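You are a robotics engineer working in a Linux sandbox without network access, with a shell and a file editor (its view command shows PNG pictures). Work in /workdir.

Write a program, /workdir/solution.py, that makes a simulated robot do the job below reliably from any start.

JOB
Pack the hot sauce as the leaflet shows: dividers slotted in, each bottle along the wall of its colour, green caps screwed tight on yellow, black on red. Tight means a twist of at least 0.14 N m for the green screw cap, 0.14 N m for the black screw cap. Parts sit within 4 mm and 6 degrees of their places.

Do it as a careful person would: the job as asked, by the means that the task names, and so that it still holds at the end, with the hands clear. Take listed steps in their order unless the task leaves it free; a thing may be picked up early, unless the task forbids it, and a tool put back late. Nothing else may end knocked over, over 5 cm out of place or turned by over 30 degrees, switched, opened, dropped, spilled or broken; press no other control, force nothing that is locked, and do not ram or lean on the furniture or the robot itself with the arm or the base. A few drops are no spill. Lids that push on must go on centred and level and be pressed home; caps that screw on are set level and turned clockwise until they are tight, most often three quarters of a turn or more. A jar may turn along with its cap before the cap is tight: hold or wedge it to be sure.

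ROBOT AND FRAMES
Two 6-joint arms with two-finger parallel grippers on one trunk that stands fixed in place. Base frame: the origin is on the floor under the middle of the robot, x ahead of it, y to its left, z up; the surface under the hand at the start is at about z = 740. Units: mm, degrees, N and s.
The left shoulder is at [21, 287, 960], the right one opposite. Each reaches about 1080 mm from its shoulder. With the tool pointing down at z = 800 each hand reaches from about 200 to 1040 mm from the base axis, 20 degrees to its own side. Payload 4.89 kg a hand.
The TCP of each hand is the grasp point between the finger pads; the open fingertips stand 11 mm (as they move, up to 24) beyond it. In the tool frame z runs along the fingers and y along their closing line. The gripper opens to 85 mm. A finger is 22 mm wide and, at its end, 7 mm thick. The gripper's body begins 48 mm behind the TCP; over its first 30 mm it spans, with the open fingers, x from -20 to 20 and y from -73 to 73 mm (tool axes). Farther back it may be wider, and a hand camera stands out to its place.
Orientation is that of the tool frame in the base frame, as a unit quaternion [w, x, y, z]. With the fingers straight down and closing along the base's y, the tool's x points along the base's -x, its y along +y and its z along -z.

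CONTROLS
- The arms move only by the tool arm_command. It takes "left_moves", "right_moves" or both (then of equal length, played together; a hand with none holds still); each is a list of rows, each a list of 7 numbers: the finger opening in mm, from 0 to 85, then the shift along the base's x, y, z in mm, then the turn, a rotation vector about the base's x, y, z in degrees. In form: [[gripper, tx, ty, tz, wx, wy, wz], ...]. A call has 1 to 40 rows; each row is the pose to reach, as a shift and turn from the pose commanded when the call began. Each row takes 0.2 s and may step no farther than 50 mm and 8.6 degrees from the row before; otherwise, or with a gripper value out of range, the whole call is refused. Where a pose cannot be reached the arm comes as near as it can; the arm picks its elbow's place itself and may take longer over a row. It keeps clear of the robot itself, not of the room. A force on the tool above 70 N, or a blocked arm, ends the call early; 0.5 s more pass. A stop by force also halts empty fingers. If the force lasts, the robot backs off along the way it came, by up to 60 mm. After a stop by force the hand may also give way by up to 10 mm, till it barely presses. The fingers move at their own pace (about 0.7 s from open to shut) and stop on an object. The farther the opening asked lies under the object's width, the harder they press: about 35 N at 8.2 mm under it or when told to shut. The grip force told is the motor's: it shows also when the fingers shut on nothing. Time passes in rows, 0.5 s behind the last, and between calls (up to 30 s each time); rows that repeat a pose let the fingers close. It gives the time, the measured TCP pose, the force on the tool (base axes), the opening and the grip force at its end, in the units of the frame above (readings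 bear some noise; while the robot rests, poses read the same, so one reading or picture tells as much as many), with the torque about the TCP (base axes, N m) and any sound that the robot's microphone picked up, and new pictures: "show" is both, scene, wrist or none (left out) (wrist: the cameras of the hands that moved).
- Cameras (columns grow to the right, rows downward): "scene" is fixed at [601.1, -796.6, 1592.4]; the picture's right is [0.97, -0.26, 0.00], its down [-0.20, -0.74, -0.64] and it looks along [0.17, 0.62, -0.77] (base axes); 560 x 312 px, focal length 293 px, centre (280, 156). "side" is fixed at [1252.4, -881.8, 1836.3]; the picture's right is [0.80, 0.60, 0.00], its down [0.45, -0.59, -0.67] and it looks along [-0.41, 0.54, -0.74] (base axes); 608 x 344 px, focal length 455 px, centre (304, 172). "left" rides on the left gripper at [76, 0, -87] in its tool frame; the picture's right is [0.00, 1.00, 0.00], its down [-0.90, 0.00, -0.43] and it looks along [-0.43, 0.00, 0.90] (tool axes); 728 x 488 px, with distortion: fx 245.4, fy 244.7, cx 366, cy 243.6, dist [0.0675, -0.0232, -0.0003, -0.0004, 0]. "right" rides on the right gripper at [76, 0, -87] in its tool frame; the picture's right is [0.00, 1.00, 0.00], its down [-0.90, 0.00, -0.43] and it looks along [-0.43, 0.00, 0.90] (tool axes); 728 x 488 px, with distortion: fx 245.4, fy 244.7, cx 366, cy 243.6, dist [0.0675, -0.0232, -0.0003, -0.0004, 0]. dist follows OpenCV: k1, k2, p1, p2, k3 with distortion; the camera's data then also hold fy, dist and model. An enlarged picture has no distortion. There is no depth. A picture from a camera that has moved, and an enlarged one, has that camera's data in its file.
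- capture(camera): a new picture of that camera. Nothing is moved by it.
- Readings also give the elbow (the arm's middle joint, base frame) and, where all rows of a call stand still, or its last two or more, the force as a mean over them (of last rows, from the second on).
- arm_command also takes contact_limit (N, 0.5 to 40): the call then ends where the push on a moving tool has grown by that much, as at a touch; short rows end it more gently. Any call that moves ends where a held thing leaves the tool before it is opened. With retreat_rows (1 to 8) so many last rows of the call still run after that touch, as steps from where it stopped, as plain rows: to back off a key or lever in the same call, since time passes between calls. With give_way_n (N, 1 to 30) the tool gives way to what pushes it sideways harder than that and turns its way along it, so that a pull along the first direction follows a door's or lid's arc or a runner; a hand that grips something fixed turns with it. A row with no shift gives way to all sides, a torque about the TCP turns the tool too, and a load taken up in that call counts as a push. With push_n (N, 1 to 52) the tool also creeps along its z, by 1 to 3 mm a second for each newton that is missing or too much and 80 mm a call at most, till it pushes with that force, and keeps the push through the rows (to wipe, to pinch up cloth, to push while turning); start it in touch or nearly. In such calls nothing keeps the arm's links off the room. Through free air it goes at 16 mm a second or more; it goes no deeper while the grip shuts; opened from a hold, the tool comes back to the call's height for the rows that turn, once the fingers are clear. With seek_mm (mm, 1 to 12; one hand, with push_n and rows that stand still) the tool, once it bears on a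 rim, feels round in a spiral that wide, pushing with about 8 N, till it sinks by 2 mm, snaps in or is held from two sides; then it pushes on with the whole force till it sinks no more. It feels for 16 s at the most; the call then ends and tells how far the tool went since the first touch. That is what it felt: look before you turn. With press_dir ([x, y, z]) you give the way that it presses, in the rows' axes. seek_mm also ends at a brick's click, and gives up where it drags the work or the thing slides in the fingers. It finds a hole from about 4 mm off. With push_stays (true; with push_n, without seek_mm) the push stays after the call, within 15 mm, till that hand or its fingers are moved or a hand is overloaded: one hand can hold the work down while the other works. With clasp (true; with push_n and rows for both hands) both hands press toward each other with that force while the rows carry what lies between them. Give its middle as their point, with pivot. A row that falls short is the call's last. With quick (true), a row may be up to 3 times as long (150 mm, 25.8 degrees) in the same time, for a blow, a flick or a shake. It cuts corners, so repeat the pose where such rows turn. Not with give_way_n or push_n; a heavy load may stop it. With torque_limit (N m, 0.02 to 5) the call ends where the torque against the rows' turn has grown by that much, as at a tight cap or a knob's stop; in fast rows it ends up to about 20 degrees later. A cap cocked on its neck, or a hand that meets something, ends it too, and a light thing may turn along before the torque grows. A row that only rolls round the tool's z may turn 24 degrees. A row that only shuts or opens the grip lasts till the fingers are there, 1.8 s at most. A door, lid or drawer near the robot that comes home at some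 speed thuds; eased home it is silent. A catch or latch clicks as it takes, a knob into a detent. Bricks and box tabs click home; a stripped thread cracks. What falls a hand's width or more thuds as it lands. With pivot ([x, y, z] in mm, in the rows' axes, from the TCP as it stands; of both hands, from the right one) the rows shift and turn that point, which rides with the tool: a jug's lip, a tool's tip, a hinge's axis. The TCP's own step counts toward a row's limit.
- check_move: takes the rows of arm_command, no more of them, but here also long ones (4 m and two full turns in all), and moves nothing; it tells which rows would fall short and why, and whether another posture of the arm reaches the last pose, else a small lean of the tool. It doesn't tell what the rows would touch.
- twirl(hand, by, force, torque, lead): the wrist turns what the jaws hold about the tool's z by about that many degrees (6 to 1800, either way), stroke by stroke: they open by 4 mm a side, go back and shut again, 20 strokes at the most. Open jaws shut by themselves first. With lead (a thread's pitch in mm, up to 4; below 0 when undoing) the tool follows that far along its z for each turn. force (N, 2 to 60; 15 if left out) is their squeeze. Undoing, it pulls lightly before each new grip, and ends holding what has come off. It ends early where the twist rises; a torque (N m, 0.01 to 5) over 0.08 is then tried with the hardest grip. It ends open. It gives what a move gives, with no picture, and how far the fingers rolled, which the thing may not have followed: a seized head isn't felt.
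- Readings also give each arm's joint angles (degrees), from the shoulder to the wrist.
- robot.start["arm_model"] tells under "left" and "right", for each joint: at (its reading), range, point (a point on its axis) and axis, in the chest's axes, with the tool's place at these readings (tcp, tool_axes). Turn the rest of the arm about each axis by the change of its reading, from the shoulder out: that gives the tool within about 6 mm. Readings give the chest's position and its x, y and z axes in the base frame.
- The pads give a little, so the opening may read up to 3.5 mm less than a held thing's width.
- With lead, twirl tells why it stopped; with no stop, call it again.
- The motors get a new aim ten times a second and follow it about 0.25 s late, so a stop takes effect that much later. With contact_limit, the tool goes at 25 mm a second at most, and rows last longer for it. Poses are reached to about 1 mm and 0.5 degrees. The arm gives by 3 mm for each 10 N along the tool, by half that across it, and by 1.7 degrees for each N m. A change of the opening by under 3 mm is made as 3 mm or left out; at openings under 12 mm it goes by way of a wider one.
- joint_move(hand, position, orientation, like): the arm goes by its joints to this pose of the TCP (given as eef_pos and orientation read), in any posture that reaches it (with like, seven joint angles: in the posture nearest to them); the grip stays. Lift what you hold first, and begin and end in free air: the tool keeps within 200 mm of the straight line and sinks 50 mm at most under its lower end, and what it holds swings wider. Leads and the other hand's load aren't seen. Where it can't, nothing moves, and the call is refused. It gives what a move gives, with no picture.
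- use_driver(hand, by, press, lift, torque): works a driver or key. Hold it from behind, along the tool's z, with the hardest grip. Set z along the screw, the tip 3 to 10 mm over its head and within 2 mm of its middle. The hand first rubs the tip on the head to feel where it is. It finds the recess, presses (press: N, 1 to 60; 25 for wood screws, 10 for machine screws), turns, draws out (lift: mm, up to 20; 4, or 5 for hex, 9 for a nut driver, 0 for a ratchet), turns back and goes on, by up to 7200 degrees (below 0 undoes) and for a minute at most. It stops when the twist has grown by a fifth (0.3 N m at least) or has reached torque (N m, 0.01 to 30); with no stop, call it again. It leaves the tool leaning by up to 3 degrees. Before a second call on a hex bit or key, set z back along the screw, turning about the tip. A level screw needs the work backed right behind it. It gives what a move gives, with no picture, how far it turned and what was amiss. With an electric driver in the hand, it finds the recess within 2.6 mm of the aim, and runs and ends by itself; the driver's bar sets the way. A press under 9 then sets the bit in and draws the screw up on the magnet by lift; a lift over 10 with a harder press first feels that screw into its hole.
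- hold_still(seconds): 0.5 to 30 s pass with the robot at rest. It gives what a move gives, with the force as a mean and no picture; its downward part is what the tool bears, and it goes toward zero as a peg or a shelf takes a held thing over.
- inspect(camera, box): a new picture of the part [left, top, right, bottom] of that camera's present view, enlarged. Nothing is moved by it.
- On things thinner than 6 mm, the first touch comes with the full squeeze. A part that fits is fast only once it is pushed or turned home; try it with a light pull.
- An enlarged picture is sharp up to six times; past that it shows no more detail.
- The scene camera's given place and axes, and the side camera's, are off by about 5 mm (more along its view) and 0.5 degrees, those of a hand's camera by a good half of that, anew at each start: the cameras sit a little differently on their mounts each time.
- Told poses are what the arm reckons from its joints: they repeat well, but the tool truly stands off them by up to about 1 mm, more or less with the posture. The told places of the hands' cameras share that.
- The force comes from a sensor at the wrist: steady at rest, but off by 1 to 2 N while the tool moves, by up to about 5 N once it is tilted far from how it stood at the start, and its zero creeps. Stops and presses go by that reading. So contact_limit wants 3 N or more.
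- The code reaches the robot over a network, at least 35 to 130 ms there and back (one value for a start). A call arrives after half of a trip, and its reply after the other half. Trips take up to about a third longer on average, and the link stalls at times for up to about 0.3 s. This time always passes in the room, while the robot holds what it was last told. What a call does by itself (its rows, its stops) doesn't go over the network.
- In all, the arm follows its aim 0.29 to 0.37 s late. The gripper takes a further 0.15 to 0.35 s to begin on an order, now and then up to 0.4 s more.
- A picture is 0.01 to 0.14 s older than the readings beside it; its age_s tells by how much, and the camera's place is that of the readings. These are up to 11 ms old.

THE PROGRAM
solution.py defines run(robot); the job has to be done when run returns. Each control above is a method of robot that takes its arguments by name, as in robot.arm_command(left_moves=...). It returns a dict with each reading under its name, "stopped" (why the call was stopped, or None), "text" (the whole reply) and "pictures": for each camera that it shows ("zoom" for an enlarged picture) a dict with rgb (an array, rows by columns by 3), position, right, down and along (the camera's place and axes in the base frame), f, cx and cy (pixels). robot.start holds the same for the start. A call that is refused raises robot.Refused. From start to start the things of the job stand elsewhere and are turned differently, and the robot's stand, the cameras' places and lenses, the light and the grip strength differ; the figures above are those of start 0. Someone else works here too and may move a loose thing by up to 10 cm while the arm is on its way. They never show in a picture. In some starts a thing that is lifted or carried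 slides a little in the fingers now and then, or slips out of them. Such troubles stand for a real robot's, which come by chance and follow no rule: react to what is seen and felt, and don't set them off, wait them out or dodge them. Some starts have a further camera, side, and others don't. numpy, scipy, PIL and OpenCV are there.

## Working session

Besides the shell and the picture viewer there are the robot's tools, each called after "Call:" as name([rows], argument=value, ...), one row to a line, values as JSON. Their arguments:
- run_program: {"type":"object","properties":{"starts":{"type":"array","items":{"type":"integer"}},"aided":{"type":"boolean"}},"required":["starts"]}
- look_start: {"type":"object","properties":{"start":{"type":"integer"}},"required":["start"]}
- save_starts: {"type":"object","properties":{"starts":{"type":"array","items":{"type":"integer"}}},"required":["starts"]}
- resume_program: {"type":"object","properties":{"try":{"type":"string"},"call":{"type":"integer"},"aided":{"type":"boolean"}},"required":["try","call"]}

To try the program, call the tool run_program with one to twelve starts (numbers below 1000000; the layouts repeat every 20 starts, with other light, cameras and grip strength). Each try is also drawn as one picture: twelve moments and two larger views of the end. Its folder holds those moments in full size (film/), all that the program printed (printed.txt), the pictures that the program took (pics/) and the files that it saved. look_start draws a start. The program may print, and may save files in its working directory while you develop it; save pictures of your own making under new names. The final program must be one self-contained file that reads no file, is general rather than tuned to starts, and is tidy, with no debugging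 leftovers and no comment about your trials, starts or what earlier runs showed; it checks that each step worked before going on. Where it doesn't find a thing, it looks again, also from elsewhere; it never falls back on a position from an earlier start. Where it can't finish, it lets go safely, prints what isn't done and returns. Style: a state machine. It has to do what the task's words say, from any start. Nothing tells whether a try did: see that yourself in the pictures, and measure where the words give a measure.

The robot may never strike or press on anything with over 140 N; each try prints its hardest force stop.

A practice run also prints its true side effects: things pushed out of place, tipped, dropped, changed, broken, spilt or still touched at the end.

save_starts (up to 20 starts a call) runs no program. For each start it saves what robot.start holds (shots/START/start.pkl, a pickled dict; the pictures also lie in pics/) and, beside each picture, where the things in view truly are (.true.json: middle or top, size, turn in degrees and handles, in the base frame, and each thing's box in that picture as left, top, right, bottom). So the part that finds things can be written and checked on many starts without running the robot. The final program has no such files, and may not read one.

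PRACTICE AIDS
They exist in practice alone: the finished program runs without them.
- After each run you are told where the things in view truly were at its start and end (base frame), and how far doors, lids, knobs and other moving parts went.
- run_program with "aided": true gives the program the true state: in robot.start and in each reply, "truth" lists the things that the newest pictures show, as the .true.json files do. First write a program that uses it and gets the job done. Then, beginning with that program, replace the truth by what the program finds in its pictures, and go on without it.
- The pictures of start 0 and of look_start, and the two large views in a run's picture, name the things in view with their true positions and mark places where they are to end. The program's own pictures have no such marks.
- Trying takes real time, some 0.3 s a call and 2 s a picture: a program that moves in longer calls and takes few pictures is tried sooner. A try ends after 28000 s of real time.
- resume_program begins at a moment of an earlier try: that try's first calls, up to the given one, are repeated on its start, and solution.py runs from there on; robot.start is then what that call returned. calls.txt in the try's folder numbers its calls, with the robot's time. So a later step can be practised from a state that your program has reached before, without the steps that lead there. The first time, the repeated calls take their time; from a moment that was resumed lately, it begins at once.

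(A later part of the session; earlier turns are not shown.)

Call:
run_program(starts=[4,5,6,7,8,9,10,11], aided=true)

```text
start 4: the program ran to its end; ended at 546 s after 348 calls; force stops 0; side effects: none; picture: runs/013_start4/film.png
truly, at the start (base frame, mm): sauce carton middle [702.0, 37.0, 777.0], turned 0.0 degrees; long divider middle [807.0, 350.0, 776.0], turned -90.0 degrees; short divider middle [765.0, 350.0, 776.0], turned -90.0 degrees; short divider middle [723.0, 350.0, 776.0], turned -90.0 degrees; yellow sauce bottle middle [832.0, -105.0, 810.0], turned -164.0 degrees; yellow sauce bottle middle [638.0, -151.0, 810.0], turned 108.0 degrees; yellow sauce bottle middle [719.0, -156.0, 810.0], turned -66.0 degrees; red sauce bottle middle [552.0, -238.0, 810.0], turned -76.0 degrees; red sauce bottle middle [563.0, 145.0, 810.0], turned -99.0 degrees; red sauce bottle middle [804.0, -223.0, 810.0], turned -173.0 degrees; green screw cap middle [599.0, 331.0, 748.0], turned 103.0 degrees; green screw cap middle [520.0, -136.0, 748.0], turned -145.0 degrees; green screw cap middle [832.0, 161.0, 748.0], turned -41.0 degrees; black screw cap middle [767.0, 212.0, 748.0], turned 119.0 degrees; black screw cap middle [519.0, 38.0, 748.0], turned 13.0 degrees; black screw cap middle [546.0, 405.0, 748.0], turned -75.0 degrees
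truly, at the end (base frame, mm): sauce carton middle [703.0, 37.0, 777.0], turned 0.0 degrees; long divider middle [703.0, 37.0, 779.0], turned 180.0 degrees; short divider middle [677.0, 37.0, 779.0], turned -90.0 degrees; short divider middle [728.0, 37.0, 779.0], turned -90.0 degrees; yellow sauce bottle middle [652.0, 12.0, 817.0], turned -167.0 degrees; yellow sauce bottle middle [702.0, 11.0, 817.0], turned 106.0 degrees; yellow sauce bottle middle [755.0, 10.0, 817.0], turned -72.0 degrees; red sauce bottle middle [652.0, 62.0, 817.0], turned -81.0 degrees; red sauce bottle middle [703.0, 62.0, 817.0], turned -101.0 degrees; red sauce bottle middle [753.0, 62.0, 817.0], turned -175.0 degrees; green screw cap middle [652.0, 12.0, 884.0], turned -61.0 degrees; green screw cap middle [702.0, 11.0, 884.0], turned -38.0 degrees; green screw cap middle [755.0, 10.0, 884.0], turned -113.0 degrees; black screw cap middle [652.0, 62.0, 884.0], turned 48.0 degrees; black screw cap middle [703.0, 62.0, 884.0], turned -146.0 degrees; black screw cap middle [753.0, 62.0, 884.0], turned 127.0 degrees
5, 0.09, 0.01] op 45.2 0.0 j6 -81.2 t 505.5 
l [832. 161. 795.] at [832.6, 160.7, 794.6] F [-0.1, 0.3, 0.5] T [-0.03, 0.0, 0.03] op 45.2 0.0 j6 -81.2 t 507.5 
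l [832.  161.  766.6] at [832.4, 160.7, 766.7] F [0.3, 0.8, 0.9] T [-0.1, 0.05, 0.03] op 45.2 0.1 j6 -81.2 t 509.6 
l [832.  161.  766.6] at [832.4, 160.6, 766.7] F [0.0, 0.7, 0.7] T [-0.08, 0.0, 0.03] op 29.3 34.7 j6 -81.2 t 511.1 
@@ grip cap off [ 0.5  0.6 17.7] tilt 0 [740.0, 757.0] op 29.3 34.7 t 511.1
l [832. 161. 960.] at [832.5, 160.8, 960.4] F [0.3, 0.0, -0.4] T [0.03, 0.05, 0.0] op 29.3 34.6 j6 -81.2 t 513.0 
l [792.5  86.2 960. ] at [792.7, 85.9, 959.9] F [-0.1, -0.1, 0.1] T [0.03, 0.02, 0.0] op 29.3 35.3 j6 39.2 t 516.8 
l [753.   11.5 960. ] at [753.7, 10.5, 959.9] F [0.2, 0.3, 0.1] T [-0.02, 0.04, 0.02] op 29.3 34.6 j6 159.6 t 521.0 
@@ over cap off [ 0.7  0.2 17.9] tilt 0 [933.0, 950.0] op 29.3 34.6 t 521.0
l [753.5  11.5 925. ] at [753.9, 11.2, 925.0] F [-0.6, -0.1, 0.7] T [0.03, -0.07, 0.03] op 29.3 34.8 j6 159.5 t 522.3 
l [753.5  11.5 890. ] at [754.0, 11.5, 904.5] F [-0.7, 0.2, 0.0] T [0.01, -0.05, 0.02] op 29.3 35.4 j6 159.5 t 524.8 stopped in row 9 (left hand): the force on the tool changed by as much as was asked; the commanded pose now lies on the row's line, as far along as the tool got
@@ on at 904.5
l [754.   11.5 904.5] at [754.0, 10.7, 901.8] F [-1.0, -0.3, 10.2] T [-0.09, 0.11, 0.05] op 29.3 34.7 j6 -140.6 t 528.8 
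@@ turned 901.8 None
l [754.   10.7 901.8] at [753.8, 10.8, 901.9] F [0.2, 0.6, 0.8] T [-0.07, 0.03, 0.03] op 38.0 0.1 j6 -140.7 t 530.6 
l [754.   10.7 960. ] at [753.5, 10.8, 955.6] F [-0.3, -0.1, 0.1] T [0.04, -0.01, 0.0] op 38.3 0.1 j6 -140.7 t 531.7 
l still at [753.4, 10.8, 955.4] F [0.1, 0.0, -0.3] T [0.02, 0.05, -0.01] op 38.3 0.1 j6 -140.7 t 532.8 
l [753.4  10.8 975. ] at [753.3, 11.2, 974.7] F [-0.1, -0.1, 0.5] T [0.02, 0.02, 0.01] op 38.3 0.0 j6 -140.7 t 533.9 
l [601.7 215.4 987.5] at [602.3, 215.2, 987.2] F [0.0, 0.2, 0.3] T [-0.01, 0.02, 0.02] op 45.2 0.0 j6 -73.2 t 537.0 
l [ 450.  420. 1000.] at [450.4, 420.0, 999.6] F [-0.1, -0.1, 0.1] T [0.04, -0.01, 0.01] op 45.2 0.1 j6 -20.1 t 540.2 
l [ 450.  420. 1130.] at [450.4, 420.1, 1130.0] F [-0.1, -0.4, -0.5] T [0.07, 0.01, -0.01] op 45.2 0.1 j6 -20.2 t 541.8 
r [ 450. -420. 1130.] at [449.7, -419.9, 1129.6] F [0.0, 0.2, -0.5] T [-0.06, -0.01, -0.01] op 40.0 0.0 j6 -20.3 t 542.8 
r [ 620. -140. 1130.] at [619.4, -139.7, 1129.5] F [0.0, 0.1, -0.1] T [-0.05, -0.01, 0.0] op 85.3 0.1 j6 14.2 t 545.5

start 5: the program ran to its end; ended at 476 s after 322 calls; force stops 0; side effects: none; picture: runs/013_start5/film.png
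truly, at the start (base frame, mm): sauce carton middle [637.0, -64.0, 777.0], turned 157.0 degrees; long divider middle [757.0, 200.0, 776.0], turned -90.0 degrees; short divider middle [715.0, 200.0, 776.0], turned -90.0 degrees; short divider middle [673.0, 200.0, 776.0], turned -90.0 degrees; yellow sauce bottle middle [753.0, -325.0, 810.0], turned 146.0 degrees; yellow sauce bottle middle [852.0, -460.0, 810.0], turned 8.0 degrees; yellow sauce bottle middle [472.0, -28.0, 810.0], turned -15.0 degrees; red sauce bottle middle [491.0, -513.0, 810.0], turned -69.0 degrees; red sauce bottle middle [654.0, -311.0, 810.0], turned -5.0 degrees; red sauce bottle middle [679.0, -476.0, 810.0], turned -25.0 degrees; green screw cap middle [796.0, 73.0, 748.0], turned 172.0 degrees; green screw cap middle [677.0, -390.0, 748.0], turned 113.0 degrees; green screw cap middle [471.0, 131.0, 748.0], turned -40.0 degrees; black screw cap middle [594.0, 275.0, 748.0], turned -124.0 degrees; black screw cap middle [539.0, -272.0, 748.0], turned -156.0 degrees; black screw cap middle [573.0, 95.0, 748.0], turned -80.0 degrees
truly, at the end (base frame, mm): sauce carton middle [637.0, -64.0, 777.0], turned 157.0 degrees; long divider middle [637.0, -65.0, 779.0], turned -23.0 degrees; short divider middle [661.0, -75.0, 779.0], turned -113.0 degrees; short divider middle [614.0, -55.0, 779.0], turned -113.0 degrees; yellow sauce bottle middle [695.0, -61.0, 817.0], turned 145.0 degrees; yellow sauce bottle middle [648.0, -43.0, 817.0], turned -3.0 degrees; yellow sauce bottle middle [602.0, -20.0, 817.0], turned -18.0 degrees; red sauce bottle middle [675.0, -109.0, 817.0], turned -72.0 degrees; red sauce bottle middle [628.0, -88.0, 817.0], turned -13.0 degrees; red sauce bottle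 middle [759.0, -525.0, 763.0], turned -122.0 degrees; green screw cap middle [648.0, -43.0, 884.0], turned 4.0 degrees; green screw cap middle [602.0, -20.0, 884.0], turned -1.0 degrees; green screw cap middle [471.0, 131.0, 748.0], turned -40.0 degrees; black screw cap middle [675.0, -109.0, 884.0], turned 64.0 degrees; black screw cap middle [628.0, -88.0, 884.0], turned 85.0 degrees; black screw cap middle [695.0, -61.0, 884.0], turned -87.0 degrees
.0 j6 -9.4 t 438.6 
r [ 677. -390.  880.] at [676.7, -389.6, 880.4] F [0.4, -0.5, 0.3] T [0.07, 0.06, 0.01] op 45.5 0.0 j6 -9.4 t 440.3 
r [ 677. -390.  795.] at [676.9, -389.8, 795.3] F [-0.4, -0.9, 0.2] T [0.13, -0.06, 0.01] op 45.5 0.1 j6 -9.4 t 442.2 
r [ 677.  -390.   766.6] at [676.8, -389.6, 767.1] F [0.7, -0.9, 0.3] T [0.12, 0.1, 0.01] op 45.5 0.0 j6 -9.4 t 444.1 
r [ 677.  -390.   766.6] at [676.7, -389.7, 767.1] F [0.6, -0.8, 0.4] T [0.11, 0.08, 0.0] op 29.7 30.2 j6 -9.4 t 446.0 
@@ grip cap off [-0.3 -0.2 18.1] tilt 0 [740.0, 757.0] op 29.7 30.2 t 446.0
r [ 677. -390.  960.] at [676.5, -389.8, 959.9] F [0.0, -1.0, 0.1] T [0.14, 0.0, -0.01] op 29.7 29.7 j6 -9.4 t 447.7 
r [ 638.5 -205.3  960. ] at [638.4, -204.9, 960.2] F [0.1, -1.6, -0.3] T [0.23, 0.02, 0.0] op 29.7 30.0 j6 -84.9 t 450.8 
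r [600.  -20.6 960. ] at [599.6, -20.0, 960.2] F [0.3, -0.8, -0.3] T [0.11, 0.03, 0.0] op 29.7 29.8 j6 -160.4 t 454.3 
@@ over cap off [-1.6 -0.1 18.2] tilt 0 [933.0, 950.0] op 29.7 29.8 t 454.3
r [601.6 -20.9 925. ] at [601.9, -21.0, 925.0] F [0.3, -0.9, -0.2] T [0.13, 0.05, 0.01] op 29.7 29.9 j6 -160.7 t 455.5 
r [601.6 -20.9 890. ] at [601.7, -20.9, 904.8] F [0.4, -1.5, 1.0] T [0.15, 0.04, 0.01] op 29.7 29.3 j6 -160.7 t 457.8 stopped in row 9 (right hand): the force on the tool changed by as much as was asked; the commanded pose now lies on the row's line, as far along as the tool got
@@ on at 904.8
r [601.7 -20.9 904.8] at [602.2, -19.7, 902.4] F [0.0, 0.4, 10.3] T [0.16, -0.1, 0.03] op 29.7 29.7 j6 139.5 t 461.7 
@@ turned 902.4 None
r [602.2 -19.7 902.4] at [602.1, -19.7, 902.5] F [-0.5, -1.1, -0.2] T [0.14, -0.07, 0.0] op 38.5 0.0 j6 139.6 t 463.4 
r [602.2 -19.7 960. ] at [601.1, -20.6, 956.0] F [0.1, -1.3, -0.4] T [0.19, 0.02, -0.02] op 38.5 0.0 j6 139.6 t 464.5 
r still at [601.1, -20.6, 955.9] F [-0.3, -0.8, -0.4] T [0.11, -0.04, -0.01] op 38.5 0.0 j6 139.6 t 465.5 
r [601.1 -20.6 975. ] at [601.0, -20.8, 974.5] F [0.0, -1.1, 0.0] T [0.14, 0.0, -0.01] op 38.5 0.0 j6 139.6 t 466.4 
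r [ 450. -420. 1000.] at [450.1, -420.3, 999.7] F [-0.1, -1.4, 0.4] T [0.18, -0.01, -0.01] op 45.5 0.0 j6 -20.3 t 470.3 
l [ 450.  420. 1130.] at [449.6, 419.7, 1130.7] F [0.0, 0.4, -0.5] T [-0.08, 0.01, 0.0] op 45.5 0.1 j6 -20.1 t 471.8 
r [ 450. -420. 1130.] at [450.2, -420.3, 1130.2] F [0.5, -0.9, -0.1] T [0.12, 0.07, 0.0] op 45.5 0.1 j6 -20.1 t 473.2 
r [ 620. -140. 1130.] at [620.7, -139.5, 1129.4] F [-0.7, -0.8, 0.0] T [0.09, -0.11, 0.01] op 85.1 0.0 j6 14.2 t 475.9

start 6: the program ran to its end; ended at 473 s after 323 calls; force stops 0; side effects: none; picture: runs/013_start6/film.png
truly, at the start (base frame, mm): sauce carton middle [594.0, 19.0, 777.0], turned 106.0 degrees; long divider middle [707.0, 250.0, 776.0], turned -90.0 degrees; short divider middle [665.0, 250.0, 776.0], turned -90.0 degrees; short divider middle [623.0, 250.0, 776.0], turned -90.0 degrees; yellow sauce bottle middle [436.0, -175.0, 810.0], turned -45.0 degrees; yellow sauce bottle middle [525.0, -406.0, 810.0], turned 22.0 degrees; yellow sauce bottle middle [737.0, -7.0, 810.0], turned -106.0 degrees; red sauce bottle middle [746.0, -432.0, 810.0], turned -36.0 degrees; red sauce bottle middle [729.0, -241.0, 810.0], turned 32.0 degrees; red sauce bottle middle [535.0, -249.0, 810.0], turned 85.0 degrees; green screw cap middle [403.0, 262.0, 748.0], turned 74.0 degrees; green screw cap middle [443.0, -340.0, 748.0], turned -49.0 degrees; green screw cap middle [554.0, 236.0, 748.0], turned -141.0 degrees; black screw cap middle [417.0, -5.0, 748.0], turned -127.0 degrees; black screw cap middle [397.0, -60.0, 748.0], turned -96.0 degrees; black screw cap middle [466.0, 343.0, 748.0], turned -4.0 degrees
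truly, at the end (base frame, mm): sauce carton middle [595.0, 19.0, 777.0], turned 106.0 degrees; long divider middle [595.0, 20.0, 779.0], turned -74.0 degrees; short divider middle [602.0, -5.0, 779.0], turned -164.0 degrees; short divider middle [589.0, 44.0, 779.0], turned -164.0 degrees; yellow sauce bottle middle [634.0, -22.0, 817.0], turned -47.0 degrees; yellow sauce bottle middle [620.0, 26.0, 817.0], turned 22.0 degrees; yellow sauce bottle middle [607.0, 75.0, 817.0], turned -108.0 degrees; red sauce bottle middle [586.0, -37.0, 817.0], turned -44.0 degrees; red sauce bottle middle [730.0, -242.0, 810.0], turned 34.0 degrees; red sauce bottle middle [558.0, 61.0, 817.0], turned 83.0 degrees; green screw cap middle [596.0, 394.0, 755.0], turned -158.0 degrees; green screw cap middle [607.0, 75.0, 884.0], turned -157.0 degrees; green screw cap middle [554.0, 236.0, 748.0], turned -141.0 degrees; black screw cap middle [558.0, 61.0, 884.0], turned 70.0 degrees; black screw cap middle [586.0, -37.0, 884.0], turned 148.0 degrees; black screw cap middle [634.0, -22.0, 884.0], turned -171.0 degrees
5.3 
r [ 443. -340.  880.] at [443.4, -339.1, 879.7] F [-0.2, 0.2, 0.2] T [-0.04, -0.03, 0.0] op 45.1 0.1 j6 -8.0 t 437.0 
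r [ 443. -340.  795.] at [443.3, -339.8, 795.3] F [-0.3, -0.3, 0.3] T [0.04, -0.04, 0.0] op 45.1 0.1 j6 -8.1 t 438.9 
r [ 443.  -340.   766.6] at [443.1, -339.4, 766.3] F [-0.2, -0.5, 0.3] T [0.06, -0.04, 0.01] op 45.1 0.0 j6 -8.0 t 440.9 
r [ 443.  -340.   766.6] at [443.1, -339.4, 766.3] F [-0.3, -0.2, 1.1] T [0.01, 0.0, 0.0] op 29.0 41.0 j6 -8.0 t 442.3 
@@ grip cap off [ 0.   0.3 17.3] tilt 0 [740.0, 757.0] op 29.0 41.0 t 442.3
r [ 443. -340.  960.] at [443.1, -339.5, 959.8] F [-0.3, -0.1, -0.4] T [-0.01, -0.05, -0.02] op 29.0 40.4 j6 -8.0 t 444.1 
r [ 524.2 -132.5  960. ] at [524.0, -132.4, 959.4] F [-0.3, -0.2, -0.8] T [0.03, -0.05, -0.01] op 29.0 40.3 j6 -78.4 t 447.5 
r [605.5  75.1 960. ] at [605.2, 75.6, 959.7] F [-0.5, -0.3, 0.3] T [0.03, -0.07, -0.01] op 29.0 41.0 j6 -160.0 t 451.2 
@@ over cap off [-0.4  0.4 17.7] tilt 0 [933.0, 950.0] op 29.0 41.0 t 451.2
r [606.4  75.1 925. ] at [606.7, 75.4, 925.2] F [-0.1, 0.0, -0.1] T [-0.02, 0.0, -0.01] op 29.0 40.7 j6 -160.0 t 452.5 
r [606.4  75.1 890. ] at [607.0, 75.1, 904.1] F [-0.4, 0.0, 1.2] T [-0.06, -0.02, 0.0] op 29.0 40.7 j6 -160.1 t 455.0 stopped in row 10 (right hand): the force on the tool changed by as much as was asked; the commanded pose now lies on the row's line, as far along as the tool got
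@@ on at 904.1
r [607.   75.1 904.1] at [606.8, 75.7, 901.4] F [0.4, -1.2, 9.7] T [-0.06, -0.01, 0.03] op 29.0 40.9 j6 139.8 t 458.9 
@@ turned 901.4 None
r [606.8  75.7 901.4] at [606.8, 75.6, 901.6] F [0.3, 0.3, -0.2] T [-0.05, 0.04, 0.0] op 38.1 0.0 j6 139.8 t 460.6 
r [606.8  75.7 960. ] at [606.6, 75.5, 955.0] F [-0.2, -0.2, -0.9] T [0.02, -0.02, 0.0] op 38.1 0.0 j6 139.8 t 461.7 
r still at [606.7, 75.6, 955.0] F [-0.1, -0.4, -0.7] T [0.04, -0.02, -0.01] op 38.1 0.0 j6 139.8 t 462.8 
r [606.7  75.6 975. ] at [606.6, 75.4, 975.1] F [-0.1, -0.1, -0.7] T [0.01, -0.01, 0.0] op 38.1 0.0 j6 139.8 t 463.8 
r [ 450. -420. 1000.] at [449.5, -419.9, 1000.1] F [0.0, 0.2, -0.4] T [-0.04, 0.0, -0.01] op 45.1 0.1 j6 -19.8 t 467.5 
l [ 450.  420. 1130.] at [449.3, 419.6, 1129.9] F [-0.1, -0.1, 0.7] T [0.04, -0.03, 0.0] op 45.1 0.1 j6 -20.2 t 469.0 
r [ 450. -420. 1130.] at [448.9, -420.1, 1130.5] F [0.1, 0.0, -0.5] T [-0.01, 0.01, -0.01] op 45.1 0.1 j6 -20.0 t 470.4 
r [ 620. -140. 1130.] at [619.4, -139.8, 1130.7] F [-0.3, -0.7, 0.1] T [0.09, -0.05, -0.01] op 85.0 0.1 j6 14.3 t 473.3

start 7: the program ran to its end; ended at 541 s after 347 calls; force stops 0; side effects: none; picture: runs/013_start7/film.png
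truly, at the start (base frame, mm): sauce carton middle [716.0, 70.0, 777.0], turned -113.0 degrees; long divider middle [807.0, 350.0, 776.0], turned -90.0 degrees; short divider middle [765.0, 350.0, 776.0], turned -90.0 degrees; short divider middle [723.0, 350.0, 776.0], turned -90.0 degrees; yellow sauce bottle middle [500.0, -131.0, 810.0], turned 5.0 degrees; yellow sauce bottle middle [624.0, -362.0, 810.0], turned 161.0 degrees; yellow sauce bottle middle [804.0, -402.0, 810.0], turned -84.0 degrees; red sauce bottle middle [720.0, -150.0, 810.0], turned 129.0 degrees; red sauce bottle middle [541.0, -57.0, 810.0], turned 90.0 degrees; red sauce bottle middle [625.0, -146.0, 810.0], turned 161.0 degrees; green screw cap middle [612.0, 374.0, 748.0], turned -76.0 degrees; green screw cap middle [551.0, -272.0, 748.0], turned 3.0 degrees; green screw cap middle [845.0, 227.0, 748.0], turned -83.0 degrees; black screw cap middle [508.0, 421.0, 748.0], turned -89.0 degrees; black screw cap middle [535.0, 130.0, 748.0], turned -96.0 degrees; black screw cap middle [542.0, 46.0, 748.0], turned -107.0 degrees
truly, at the end (base frame, mm): sauce carton middle [717.0, 70.0, 777.0], turned -113.0 degrees; long divider middle [717.0, 70.0, 779.0], turned -113.0 degrees; short divider middle [727.0, 93.0, 779.0], turned -23.0 degrees; short divider middle [707.0, 46.0, 779.0], turned -23.0 degrees; yellow sauce bottle middle [713.0, 126.0, 817.0], turned 3.0 degrees; yellow sauce bottle middle [694.0, 80.0, 817.0], turned 152.0 degrees; yellow sauce bottle middle [675.0, 33.0, 817.0], turned -89.0 degrees; red sauce bottle middle [760.0, 106.0, 817.0], turned 128.0 degrees; red sauce bottle middle [741.0, 60.0, 817.0], turned 86.0 degrees; red sauce bottle middle [719.0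, 13.0, 817.0], turned 157.0 degrees; green screw cap middle [713.0, 126.0, 884.0], turned 130.0 degrees; green screw cap middle [694.0, 80.0, 884.0], turned -108.0 degrees; green screw cap middle [675.0, 33.0, 884.0], turned -132.0 degrees; black screw cap middle [760.0, 106.0, 884.0], turned 117.0 degrees; black screw cap middle [741.0, 60.0, 884.0], turned 105.0 degrees; black screw cap middle [719.0, 13.0, 884.0], turned 113.0 degrees
0.8] T [0.03, 0.0, 0.0] op 45.2 0.1 j6 -109.3 t 499.2 
l [845. 227. 795.] at [845.4, 226.8, 794.8] F [0.2, -0.3, 1.0] T [0.05, 0.02, 0.0] op 45.2 0.1 j6 -109.3 t 501.2 
l [845.  227.  766.6] at [845.0, 226.7, 766.7] F [0.0, -0.4, 0.7] T [0.07, -0.01, -0.01] op 45.2 0.0 j6 -109.3 t 503.2 
l [845.  227.  766.6] at [845.0, 226.7, 766.7] F [0.1, -0.4, 0.9] T [0.07, 0.02, 0.0] op 29.3 20.7 j6 -109.3 t 504.7 
@@ grip cap off [ 0.2 -0.2 17.7] tilt 0 [740.0, 757.0] op 29.3 20.7 t 504.7
l [845. 227. 960.] at [844.6, 226.8, 960.0] F [0.2, -0.1, 0.0] T [0.02, 0.03, -0.02] op 29.3 21.0 j6 -109.3 t 506.5 
l [758.8 130.  960. ] at [759.2, 130.4, 960.1] F [0.7, 0.0, 0.5] T [0.03, 0.11, 0.0] op 29.3 20.8 j6 24.1 t 510.5 
l [672.6  33.  960. ] at [672.6, 33.3, 960.1] F [0.6, 0.2, 0.6] T [-0.01, 0.09, 0.0] op 29.3 20.2 j6 158.8 t 514.8 
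@@ over cap off [-0.2 -0.7 18.1] tilt 0 [934.0, 951.0] op 29.3 20.2 t 514.8
l [673.1  32.9 925. ] at [673.0, 33.3, 925.3] F [0.3, -0.3, 0.8] T [0.05, 0.03, 0.01] op 29.3 20.4 j6 158.8 t 516.1 
l [673.1  32.9 890. ] at [673.3, 33.5, 904.4] F [0.1, -0.3, 2.1] T [0.1, 0.02, 0.0] op 29.3 21.8 j6 158.8 t 518.6 stopped in row 10 (left hand): the force on the tool changed by as much as was asked; the commanded pose now lies on the row's line, as far along as the tool got
@@ on at 904.4
l [673.3  33.5 904.4] at [673.9, 33.2, 901.8] F [0.3, 0.2, 8.5] T [0.07, 0.01, 0.03] op 29.3 21.1 j6 -140.8 t 523.3 
@@ turned 901.8 None
l [673.9  33.2 901.8] at [673.8, 33.2, 901.9] F [0.1, -0.4, 0.6] T [0.07, 0.01, 0.0] op 38.4 0.1 j6 -141.0 t 525.3 
l [673.9  33.2 960. ] at [672.9, 33.2, 955.1] F [0.1, -0.4, 0.3] T [0.09, 0.01, -0.02] op 38.4 0.0 j6 -141.0 t 526.5 
l still at [673.0, 33.2, 955.4] F [0.3, -0.4, 0.4] T [0.08, 0.04, -0.02] op 38.4 0.0 j6 -141.0 t 527.5 
l [673.   33.2 975. ] at [672.9, 33.2, 975.1] F [0.1, -0.2, 0.1] T [0.07, 0.01, -0.02] op 38.4 0.0 j6 -141.0 t 528.5 
l [561.5 226.6 987.5] at [561.9, 226.4, 987.4] F [0.1, -0.9, 0.6] T [0.16, 0.0, 0.0] op 45.6 0.0 j6 -75.0 t 531.5 
l [ 450.  420. 1000.] at [449.9, 420.0, 999.9] F [0.7, -0.4, 0.4] T [0.07, 0.08, -0.01] op 45.6 0.1 j6 -20.1 t 534.6 
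l [ 450.  420. 1130.] at [450.2, 420.0, 1130.4] F [0.1, -0.4, 0.2] T [0.07, 0.02, -0.01] op 45.6 0.0 j6 -20.1 t 536.1 
r [ 450. -420. 1130.] at [450.0, -419.4, 1129.9] F [0.9, -0.2, -0.2] T [0.01, 0.15, 0.01] op 45.6 0.0 j6 -19.9 t 537.7 
r [ 620. -140. 1130.] at [620.1, -139.2, 1129.5] F [-0.1, -0.8, -0.2] T [0.09, 0.0, 0.02] op 85.1 0.2 j6 14.4 t 540.5

start 8: the program ran to its end; ended at 472 s after 300 calls; force stops 0; side effects: none; picture: runs/013_start8/film.png
truly, at the start (base frame, mm): sauce carton middle [687.0, -175.0, 777.0], turned -40.0 degrees; long divider middle [807.0, 250.0, 776.0], turned -90.0 degrees; short divider middle [765.0, 250.0, 776.0], turned -90.0 degrees; short divider middle [723.0, 250.0, 776.0], turned -90.0 degrees; yellow sauce bottle middle [515.0, -422.0, 810.0], turned -16.0 degrees; yellow sauce bottle middle [778.0, -405.0, 810.0], turned -180.0 degrees; yellow sauce bottle middle [770.0, -511.0, 810.0], turned 27.0 degrees; red sauce bottle middle [522.0, -292.0, 810.0], turned 69.0 degrees; red sauce bottle middle [536.0, -8.0, 810.0], turned 152.0 degrees; red sauce bottle middle [970.0, -451.0, 810.0], turned 152.0 degrees; green screw cap middle [656.0, 175.0, 748.0], turned -107.0 degrees; green screw cap middle [737.0, -347.0, 748.0], turned -79.0 degrees; green screw cap middle [576.0, 117.0, 748.0], turned 127.0 degrees; black screw cap middle [510.0, 215.0, 748.0], turned -125.0 degrees; black screw cap middle [523.0, -91.0, 748.0], turned -5.0 degrees; black screw cap middle [632.0, 116.0, 748.0], turned 93.0 degrees
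truly, at the end (base frame, mm): sauce carton middle [690.0, -176.0, 777.0], turned -40.0 degrees; long divider middle [689.0, -176.0, 779.0], turned -40.0 degrees; short divider middle [670.0, -159.0, 779.0], turned -130.0 degrees; short divider middle [721.0, 250.0, 776.0], turned -90.0 degrees; yellow sauce bottle middle [635.0, -162.0, 817.0], turned -27.0 degrees; yellow sauce bottle middle [671.0, -195.0, 817.0], turned 178.0 degrees; yellow sauce bottle middle [712.0, -228.0, 817.0], turned 27.0 degrees; red sauce bottle middle [668.0, -123.0, 817.0], turned 60.0 degrees; red sauce bottle middle [707.0, -155.0, 817.0], turned 147.0 degrees; red sauce bottle middle [970.0, -451.0, 810.0], turned 152.0 degrees; green screw cap middle [671.0, -195.0, 884.0], turned 121.0 degrees; green screw cap middle [801.0, -318.0, 748.0], turned -71.0 degrees; green screw cap middle [576.0, 117.0, 748.0], turned 127.0 degrees; black screw cap middle [668.0, -123.0, 884.0], turned 110.0 degrees; black screw cap middle [707.0, -155.0, 884.0], turned -93.0 degrees; black screw cap middle [635.0, -162.0, 884.0], turned -34.0 degrees
48.6 
r [ 801. -318.  795.] at [800.4, -318.0, 794.3] F [-0.8, -0.3, -0.7] T [0.03, -0.11, 0.0] op 45.2 0.0 j6 -102.4 t 450.6 
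r [ 801.  -318.   766.6] at [800.5, -318.0, 766.0] F [-0.7, -0.3, -0.7] T [0.03, -0.09, -0.01] op 45.2 0.1 j6 -102.4 t 452.6 
r [ 801.  -318.   766.6] at [800.4, -318.0, 766.0] F [-0.4, -0.3, -0.4] T [0.02, -0.07, 0.0] op 29.2 33.9 j6 -102.6 t 454.9 
@@ grip cap off [ 0.1  0.3 17. ] tilt 0 [740.0, 757.0] op 29.2 33.9 t 454.9
r [ 801. -318.  960.] at [800.3, -318.2, 902.2] F [-0.8, -0.2, -0.9] T [0.03, -0.1, -0.04] op 0.0 27.4 j6 -102.6 t 456.4 stopped in row 4 (right hand): the held thing left the tool; the commanded pose is now the measured one
r [ 710.7 -228.3  960. ] at [710.6, -228.0, 960.0] F [-0.8, -0.2, -0.6] T [0.01, -0.12, 0.01] op 0.0 27.4 j6 -160.7 t 459.3 
@@ over cap off [-46.7 -22.2  75.9] tilt 0 [875.0, 892.0] op 0.0 27.4 t 459.3
@@ lost [{'name': 'green screw cap', 'centre': [671.0, -195.0, 884.0], 'size': [30.0, 30.0, 17.0], 'yaw': 121.0, 'tilt': 0, 'foot_top_z': [875.0, 892.0]}, {'name': 'green screw cap', 'centre': [801.0, -318.0, 748.0], 'size': [30.0, 30.0, 17.0], 'yaw': -71.0, 'tilt': 0, 'foot_top_z': [740.0, 757.0]}, {'name': 'green screw cap', 'centre': [576.0, 117.0, 748.0], 'size': [30.0, 30.0, 17.0], 'yaw': 127.0, 'tilt': 0, 'foot_top_z': [740.0, 757.0]}, {'name': 'black screw cap', 'centre': [668.0, -123.0, 884.0], 'size': [30.0, 30.0, 17.0], 'yaw': 110.0, 'tilt': 0, 'foot_top_z': [875.0, 892.0]}, {'name': 'black screw cap', 'centre': [707.0, -155.0, 884.0], 'size': [30.0, 30.0, 17.0], 'yaw': -93.0, 'tilt': 0, 'foot_top_z': [875.0, 892.0]}, {'name': 'black screw cap', 'centre': [635.0, -162.0, 884.0], 'size': [30.0, 30.0, 17.0], 'yaw': -34.0, 'tilt': 0, 'foot_top_z': [875.0, 892.0]}]
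r [ 710.7 -228.3  975. ] at [710.6, -228.2, 975.1] F [-0.3, -0.4, -0.8] T [0.02, -0.04, -0.03] op 0.0 27.7 j6 -160.7 t 460.7 
r [ 580.3 -324.2  987.5] at [580.3, -324.2, 988.1] F [-0.6, -0.3, -0.5] T [0.02, -0.06, 0.0] op 45.6 0.0 j6 -87.0 t 463.6 
r [ 450. -420. 1000.] at [450.4, -419.7, 999.8] F [-0.4, -0.5, -0.8] T [0.05, -0.06, -0.01] op 45.6 0.1 j6 -20.0 t 466.8 
l [ 450.  420. 1130.] at [448.5, 420.7, 1050.5] F [-0.1, -0.7, -0.5] T [0.11, -0.02, -0.03] op 22.0 0.1 j6 -20.1 t 467.8 
r [ 450. -420. 1130.] at [449.7, -419.7, 1131.0] F [-0.7, 0.0, -0.7] T [0.0, -0.1, -0.02] op 45.6 0.1 j6 -20.1 t 469.4 
r [ 620. -140. 1130.] at [619.8, -139.6, 1129.4] F [-0.5, -0.3, -0.7] T [0.03, -0.06, 0.02] op 85.2 0.1 j6 14.3 t 472.1

start 9: the program ran to its end; ended at 532 s after 347 calls; force stops 0; side effects: none; picture: runs/013_start9/film.png
truly, at the start (base frame, mm): sauce carton middle [584.0, -37.0, 777.0], turned -91.0 degrees; long divider middle [707.0, 300.0, 776.0], turned -90.0 degrees; short divider middle [665.0, 300.0, 776.0], turned -90.0 degrees; short divider middle [623.0, 300.0, 776.0], turned -90.0 degrees; yellow sauce bottle middle [551.0, -294.0, 810.0], turned 19.0 degrees; yellow sauce bottle middle [640.0, -310.0, 810.0], turned 26.0 degrees; yellow sauce bottle middle [746.0, -195.0, 810.0], turned -67.0 degrees; red sauce bottle middle [720.0, -2.0, 810.0], turned 77.0 degrees; red sauce bottle middle [591.0, -204.0, 810.0], turned 14.0 degrees; red sauce bottle middle [664.0, -392.0, 810.0], turned 176.0 degrees; green screw cap middle [558.0, 323.0, 748.0], turned -31.0 degrees; green screw cap middle [659.0, -525.0, 748.0], turned -168.0 degrees; green screw cap middle [404.0, 45.0, 748.0], turned 55.0 degrees; black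 screw cap middle [533.0, 405.0, 748.0], turned -54.0 degrees; black screw cap middle [433.0, -234.0, 748.0], turned 131.0 degrees; black screw cap middle [434.0, -46.0, 748.0], turned -3.0 degrees
truly, at the end (base frame, mm): sauce carton middle [584.0, -37.0, 777.0], turned -91.0 degrees; long divider middle [585.0, -37.0, 779.0], turned -91.0 degrees; short divider middle [586.0, -11.0, 779.0], turned -1.0 degrees; short divider middle [584.0, -62.0, 779.0], turned -1.0 degrees; yellow sauce bottle middle [560.0, 14.0, 817.0], turned 17.0 degrees; yellow sauce bottle middle [561.0, -36.0, 817.0], turned 16.0 degrees; yellow sauce bottle middle [558.0, -87.0, 817.0], turned -69.0 degrees; red sauce bottle middle [612.0, 13.0, 817.0], turned 69.0 degrees; red sauce bottle middle [610.0, -36.0, 817.0], turned 11.0 degrees; red sauce bottle middle [609.0, -89.0, 817.0], turned 173.0 degrees; green screw cap middle [560.0, 14.0, 884.0], turned 162.0 degrees; green screw cap middle [561.0, -36.0, 884.0], turned 78.0 degrees; green screw cap middle [558.0, -87.0, 884.0], turned -64.0 degrees; black screw cap middle [612.0, 13.0, 884.0], turned 140.0 degrees; black screw cap middle [610.0, -36.0, 884.0], turned -82.0 degrees; black screw cap middle [609.0, -89.0, 884.0], turned -122.0 degrees
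03, 0.0] op 45.7 0.0 j6 40.1 t 493.0 
r [404.  45. 880.] at [404.1, 45.5, 880.2] F [0.2, -0.1, -0.6] T [0.02, 0.02, 0.01] op 45.7 0.1 j6 40.0 t 494.8 
r [404.  45. 795.] at [404.1, 45.6, 795.3] F [0.0, -0.2, 0.1] T [0.04, -0.01, 0.01] op 45.7 0.1 j6 40.0 t 496.8 
r [404.   45.  766.6] at [404.0, 45.6, 766.1] F [0.0, -0.1, -0.1] T [0.0, -0.01, 0.02] op 45.7 0.1 j6 40.1 t 498.8 
r [404.   45.  766.6] at [404.0, 45.6, 766.2] F [0.0, 0.2, 0.0] T [-0.03, -0.03, 0.01] op 29.2 41.6 j6 40.1 t 500.8 
@@ grip cap off [ 0.   0.3 17.2] tilt 0 [740.0, 757.0] op 29.2 41.6 t 500.8
r [404.  45. 960.] at [403.7, 45.4, 960.1] F [-0.4, -0.5, -0.5] T [0.08, -0.07, 0.0] op 29.2 42.1 j6 40.1 t 502.6 
r [480.8 -21.3 960. ] at [480.9, -21.7, 959.9] F [-0.4, 0.0, -0.2] T [0.0, -0.07, 0.0] op 29.2 41.6 j6 -60.9 t 505.7 
r [557.6 -87.5 960. ] at [557.6, -87.4, 960.0] F [-0.1, 0.3, -0.6] T [-0.05, -0.04, 0.01] op 29.2 41.8 j6 -160.4 t 509.3 
@@ over cap off [ 0.5  0.5 18. ] tilt 0 [934.0, 951.0] op 29.2 41.8 t 509.3
r [557.5 -88.  925. ] at [557.8, -88.5, 924.8] F [0.0, 0.3, -0.5] T [-0.03, -0.01, 0.01] op 29.2 42.2 j6 -161.0 t 510.6 
r [557.5 -88.  890. ] at [557.9, -87.8, 904.1] F [0.2, 0.1, 0.5] T [-0.03, 0.07, 0.0] op 29.2 42.2 j6 -160.9 t 513.1 stopped in row 9 (right hand): the force on the tool changed by as much as was asked; the commanded pose now lies on the row's line, as far along as the tool got
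@@ on at 904.1
r [557.9 -87.8 904.1] at [557.7, -87.5, 901.3] F [-0.5, -0.2, 8.9] T [-0.04, 0.01, 0.04] op 29.2 41.5 j6 139.2 t 517.0 
@@ turned 901.3 None
r [557.7 -87.5 901.3] at [557.7, -87.5, 901.4] F [-0.1, -0.1, -0.7] T [0.01, -0.03, 0.01] op 38.2 0.1 j6 139.3 t 518.8 
r [557.7 -87.5 960. ] at [557.3, -87.7, 955.8] F [-0.2, 0.4, -0.3] T [-0.06, -0.03, 0.0] op 38.2 0.1 j6 139.3 t 519.9 
r still at [557.4, -87.6, 955.5] F [-0.1, 0.1, -0.4] T [-0.01, -0.02, 0.0] op 38.2 0.0 j6 139.3 t 521.0 
r [557.4 -87.6 975. ] at [557.2, -87.5, 975.5] F [-0.5, -0.2, -0.7] T [0.03, -0.08, -0.01] op 38.2 0.1 j6 139.3 t 522.0 
r [ 450. -420. 1000.] at [450.2, -420.2, 1000.8] F [0.1, 0.2, -0.5] T [-0.02, 0.0, 0.0] op 45.4 0.1 j6 -20.3 t 526.0 
l [ 450.  420. 1130.] at [449.4, 420.3, 1130.1] F [0.5, 0.0, -0.3] T [-0.02, 0.06, 0.0] op 45.4 0.1 j6 -20.1 t 527.5 
r [ 450. -420. 1130.] at [449.9, -420.3, 1130.1] F [-0.4, 0.1, -0.7] T [-0.02, -0.07, 0.0] op 45.4 0.1 j6 -20.3 t 529.1 
r [ 620. -140. 1130.] at [620.3, -140.4, 1130.1] F [-0.3, 0.0, 0.0] T [0.01, -0.05, 0.0] op 85.3 0.0 j6 14.1 t 531.8

start 10: the program ran to its end; ended at 494 s after 316 calls; force stops 0; side effects: none; picture: runs/013_start10/film.png
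truly, at the start (base frame, mm): sauce carton middle [642.0, 134.0, 777.0], turned -130.0 degrees; long divider middle [707.0, 350.0, 776.0], turned -90.0 degrees; short divider middle [665.0, 350.0, 776.0], turned -90.0 degrees; short divider middle [623.0, 350.0, 776.0], turned -90.0 degrees; yellow sauce bottle middle [441.0, 48.0, 810.0], turned -143.0 degrees; yellow sauce bottle middle [622.0, -174.0, 810.0], turned 143.0 degrees; yellow sauce bottle middle [546.0, -111.0, 810.0], turned 74.0 degrees; red sauce bottle middle [497.0, -267.0, 810.0], turned 154.0 degrees; red sauce bottle middle [713.0, -393.0, 810.0], turned 3.0 degrees; red sauce bottle middle [625.0, -303.0, 810.0], turned -173.0 degrees; green screw cap middle [472.0, 269.0, 748.0], turned 39.0 degrees; green screw cap middle [395.0, -141.0, 748.0], turned -51.0 degrees; green screw cap middle [530.0, 300.0, 748.0], turned 109.0 degrees; black screw cap middle [438.0, 370.0, 748.0], turned -59.0 degrees; black screw cap middle [455.0, -128.0, 748.0], turned -43.0 degrees; black screw cap middle [817.0, 272.0, 748.0], turned 76.0 degrees
truly, at the end (base frame, mm): sauce carton middle [642.0, 134.0, 777.0], turned -130.0 degrees; long divider middle [643.0, 135.0, 779.0], turned -130.0 degrees; short divider middle [665.0, 313.0, 790.0], turned -80.0 degrees; short divider middle [625.0, 350.0, 776.0], turned -90.0 degrees; yellow sauce bottle middle [656.0, 190.0, 817.0], turned -145.0 degrees; yellow sauce bottle middle [623.0, 151.0, 817.0], turned 140.0 degrees; yellow sauce bottle middle [545.0, -110.0, 810.0], turned 78.0 degrees; red sauce bottle middle [695.0, 157.0, 817.0], turned 147.0 degrees; red sauce bottle middle [663.0, 117.0, 817.0], turned -9.0 degrees; red sauce bottle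 middle [629.0, 79.0, 817.0], turned -177.0 degrees; green screw cap middle [656.0, 190.0, 884.0], turned -111.0 degrees; green screw cap middle [623.0, 151.0, 884.0], turned 155.0 degrees; green screw cap middle [530.0, 300.0, 748.0], turned 109.0 degrees; black screw cap middle [695.0, 157.0, 884.0], turned 149.0 degrees; black screw cap middle [663.0, 117.0, 884.0], turned 161.0 degrees; black screw cap middle [629.0, 79.0, 884.0], turned -84.0 degrees
95. -141.  880.] at [395.4, -141.2, 879.8] F [-0.5, -0.4, 0.7] T [0.09, -0.08, -0.01] op 45.7 0.1 j6 47.3 t 455.7 
l [ 395. -141.  795.] at [395.2, -141.1, 795.1] F [-0.5, -0.4, 0.3] T [0.07, -0.09, -0.01] op 45.7 0.0 j6 47.3 t 457.8 
l [ 395.  -141.   766.6] at [395.1, -141.3, 766.6] F [-0.6, -0.4, 0.9] T [0.07, -0.09, 0.01] op 45.7 0.0 j6 47.3 t 459.9 
l [ 395.  -141.   766.6] at [395.0, -141.3, 766.6] F [-0.3, -0.4, 0.9] T [0.08, -0.06, 0.01] op 29.2 38.8 j6 47.3 t 461.2 
@@ grip cap off [-0.   0.4 17.6] tilt 0 [740.0, 757.0] op 29.2 38.8 t 461.2
l [ 395. -141.  960.] at [394.6, -140.9, 960.0] F [-0.3, -0.5, 0.0] T [0.09, -0.07, -0.02] op 29.2 38.6 j6 47.3 t 463.2 
l [622.5 150.4 960. ] at [622.5, 150.6, 959.9] F [-0.5, -1.3, 0.2] T [0.2, -0.09, 0.0] op 29.2 38.7 j6 159.3 t 468.2 
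@@ over cap off [ 0.1 -0.6 17.9] tilt 0 [933.0, 950.0] op 29.2 38.7 t 468.2
l [621.9 151.1 925. ] at [622.3, 151.1, 925.4] F [-0.7, 0.0, 0.5] T [0.02, -0.13, 0.01] op 29.2 39.1 j6 159.2 t 469.7 
l [621.9 151.1 890. ] at [621.8, 150.6, 904.4] F [-0.5, -0.4, 1.3] T [0.05, -0.03, -0.01] op 29.2 39.5 j6 159.3 t 472.2 stopped in row 10 (left hand): the force on the tool changed by as much as was asked; the commanded pose now lies on the row's line, as far along as the tool got
@@ on at 904.4
l [621.8 150.6 904.4] at [622.1, 150.5, 902.0] F [-1.2, -1.9, 8.8] T [0.17, -0.05, 0.03] op 29.2 39.2 j6 -140.4 t 477.0 
@@ turned 902.0 None
l [622.1 150.5 902. ] at [622.1, 150.6, 902.0] F [-0.2, -0.8, 0.7] T [0.13, -0.05, 0.0] op 38.2 0.1 j6 -140.6 t 478.8 
l [622.1 150.5 960. ] at [622.0, 150.8, 955.4] F [0.1, -0.6, -0.1] T [0.09, -0.03, -0.01] op 38.2 0.0 j6 -140.6 t 480.0 
l still at [622.1, 150.7, 955.3] F [-0.1, -0.6, 0.0] T [0.09, -0.05, -0.02] op 38.2 0.0 j6 -140.6 t 481.1 
l [622.1 150.7 975. ] at [621.6, 151.1, 975.2] F [-0.2, -0.7, -0.6] T [0.12, -0.03, -0.03] op 38.2 0.1 j6 -140.6 t 482.2 
l [536.  285.4 987.5] at [536.1, 286.0, 987.2] F [-0.5, -1.0, 0.1] T [0.16, -0.09, -0.03] op 45.4 0.0 j6 -76.9 t 485.1 
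l [ 450.  420. 1000.] at [450.2, 420.5, 1000.2] F [0.0, -0.7, 0.1] T [0.13, -0.02, -0.02] op 45.4 0.1 j6 -20.2 t 488.1 
l [ 450.  420. 1130.] at [449.8, 420.3, 1130.1] F [-0.3, -0.7, -0.1] T [0.1, -0.04, -0.02] op 45.4 0.0 j6 -20.2 t 489.6 
r [ 450. -420. 1130.] at [449.8, -420.1, 1130.3] F [0.1, 0.3, -0.5] T [-0.04, 0.02, 0.01] op 44.3 0.0 j6 -20.1 t 490.6 
r [ 620. -140. 1130.] at [620.3, -140.0, 1130.0] F [-0.4, -0.1, -0.3] T [0.02, -0.06, 0.03] op 85.3 0.0 j6 14.3 t 493.4

start 11: the program ran to its end; ended at 450 s after 280 calls; force stops 1, the hardest at 130 N; side effects: none; picture: runs/013_start11/film.png
truly, at the start (base frame, mm): sauce carton middle [799.0, -50.0, 777.0], turned 164.0 degrees; long divider middle [857.0, 200.0, 776.0], turned -90.0 degrees; short divider middle [815.0, 200.0, 776.0], turned -90.0 degrees; short divider middle [773.0, 200.0, 776.0], turned -90.0 degrees; yellow sauce bottle middle [638.0, -339.0, 810.0], turned 137.0 degrees; yellow sauce bottle middle [586.0, -243.0, 810.0], turned 34.0 degrees; yellow sauce bottle middle [886.0, -351.0, 810.0], turned -113.0 degrees; red sauce bottle middle [982.0, -459.0, 810.0], turned 179.0 degrees; red sauce bottle middle [685.0, -437.0, 810.0], turned 167.0 degrees; red sauce bottle middle [548.0, -403.0, 810.0], turned 127.0 degrees; green screw cap middle [627.0, 55.0, 748.0], turned -88.0 degrees; green screw cap middle [571.0, -477.0, 748.0], turned 112.0 degrees; green screw cap middle [643.0, 282.0, 748.0], turned -108.0 degrees; black screw cap middle [572.0, 71.0, 748.0], turned -91.0 degrees; black screw cap middle [907.0, -170.0, 748.0], turned 174.0 degrees; black screw cap middle [973.0, 150.0, 748.0], turned 160.0 degrees
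truly, at the end (base frame, mm): sauce carton middle [799.0, -49.0, 777.0], turned 164.0 degrees; long divider middle [799.0, -49.0, 779.0], turned -16.0 degrees; short divider middle [823.0, -56.0, 779.0], turned -106.0 degrees; short divider middle [775.0, 201.0, 776.0], turned -90.0 degrees; yellow sauce bottle middle [855.0, -41.0, 817.0], turned 137.0 degrees; yellow sauce bottle middle [807.0, -25.0, 817.0], turned 27.0 degrees; yellow sauce bottle middle [759.0, -9.0, 817.0], turned -114.0 degrees; red sauce bottle middle [982.0, -459.0, 810.0], turned 179.0 degrees; red sauce bottle middle [789.0, -74.0, 817.0], turned 151.0 degrees; red sauce bottle middle [746.0, -60.0, 817.0], turned 123.0 degrees; green screw cap middle [807.0, -25.0, 884.0], turned 167.0 degrees; green screw cap middle [759.0, -9.0, 884.0], turned -7.0 degrees; green screw cap middle [643.0, 282.0, 748.0], turned -108.0 degrees; black screw cap middle [789.0, -74.0, 884.0], turned 145.0 degrees; black screw cap middle [746.0, -60.0, 884.0], turned -48.0 degrees; black screw cap middle [973.0, 150.0, 748.0], turned 160.0 degrees
[740.0, 757.0] op 29.6 38.9 t 419.6
r [ 571. -477.  960.] at [570.5, -476.2, 960.0] F [-0.3, -0.3, -0.3] T [0.04, -0.05, -0.02] op 29.6 38.5 j6 -21.1 t 421.4 stops so far: 1, the hardest at 130 N
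r [ 664.  -243.7  960. ] at [664.0, -243.0, 960.1] F [-0.6, -0.6, 0.1] T [0.06, -0.1, -0.01] op 29.6 38.7 j6 -86.2 t 424.5 stops so far: 1, the hardest at 130 N
r [757.  -10.4 960. ] at [756.9, -10.1, 959.9] F [-0.6, -0.5, 0.2] T [0.04, -0.09, -0.01] op 29.6 38.3 j6 -160.4 t 428.1 stops so far: 1, the hardest at 130 N
@@ over cap off [ 0.   0.  17.9] tilt 0 [933.0, 950.0] op 29.6 38.3 t 428.1
r [758.  -9. 925.] at [758.3, -8.8, 924.5] F [-0.7, -0.6, -0.1] T [0.08, -0.11, -0.01] op 29.6 38.8 j6 -160.3 t 429.5 stops so far: 1, the hardest at 130 N
r [758.  -9. 890.] at [758.2, -9.2, 904.4] F [-0.9, -0.7, 1.0] T [0.02, -0.05, 0.0] op 29.6 38.5 j6 -160.3 t 431.9 stops so far: 1, the hardest at 130 N | stopped in row 9 (right hand): the force on the tool changed by as much as was asked; the commanded pose now lies on the row's line, as far along as the tool got
@@ on at 904.4
r [758.2  -9.2 904.4] at [758.4, -9.2, 901.6] F [-1.7, -0.6, 9.6] T [-0.06, 0.04, 0.04] op 29.6 38.8 j6 139.3 t 435.9 stops so far: 1, the hardest at 130 N
@@ turned 901.6 None
r [758.4  -9.2 901.6] at [758.4, -9.3, 901.7] F [-0.6, 0.0, 0.5] T [-0.01, -0.09, 0.01] op 38.4 0.0 j6 139.4 t 437.6 stops so far: 1, the hardest at 130 N
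r [758.4  -9.2 960. ] at [758.0, -8.8, 954.9] F [-0.5, -0.6, -0.3] T [0.06, -0.08, -0.01] op 38.4 0.0 j6 139.5 t 438.7 stops so far: 1, the hardest at 130 N
r still at [758.0, -8.6, 954.7] F [-0.6, -0.6, -0.4] T [0.07, -0.08, -0.01] op 38.4 0.0 j6 139.5 t 439.9 stops so far: 1, the hardest at 130 N
r [758.   -8.6 975. ] at [758.2, -8.5, 974.8] F [-0.4, -0.6, 0.1] T [0.07, -0.05, -0.02] op 38.4 0.1 j6 139.5 t 440.9 stops so far: 1, the hardest at 130 N
r [ 450. -420. 1000.] at [450.4, -420.1, 1000.1] F [-1.0, 0.0, -0.2] T [-0.01, -0.14, 0.0] op 45.2 0.0 j6 -19.8 t 444.8 stops so far: 1, the hardest at 130 N
l [ 450.  420. 1130.] at [450.4, 419.8, 1128.3] F [0.4, -0.1, -0.3] T [0.03, 0.05, -0.02] op 35.7 9.0 j6 -19.7 t 445.8 stops so far: 1, the hardest at 130 N
r [ 450. -420. 1130.] at [450.2, -420.0, 1130.7] F [-0.6, -0.8, -0.3] T [0.1, -0.09, -0.02] op 45.2 0.1 j6 -19.8 t 447.3 stops so far: 1, the hardest at 130 N
r [ 620. -140. 1130.] at [620.0, -140.2, 1130.1] F [-0.9, -0.3, 0.2] T [0.03, -0.13, -0.01] op 85.1 0.1 j6 14.5 t 450.0 stops so far: 1, the hardest at 130 N
```

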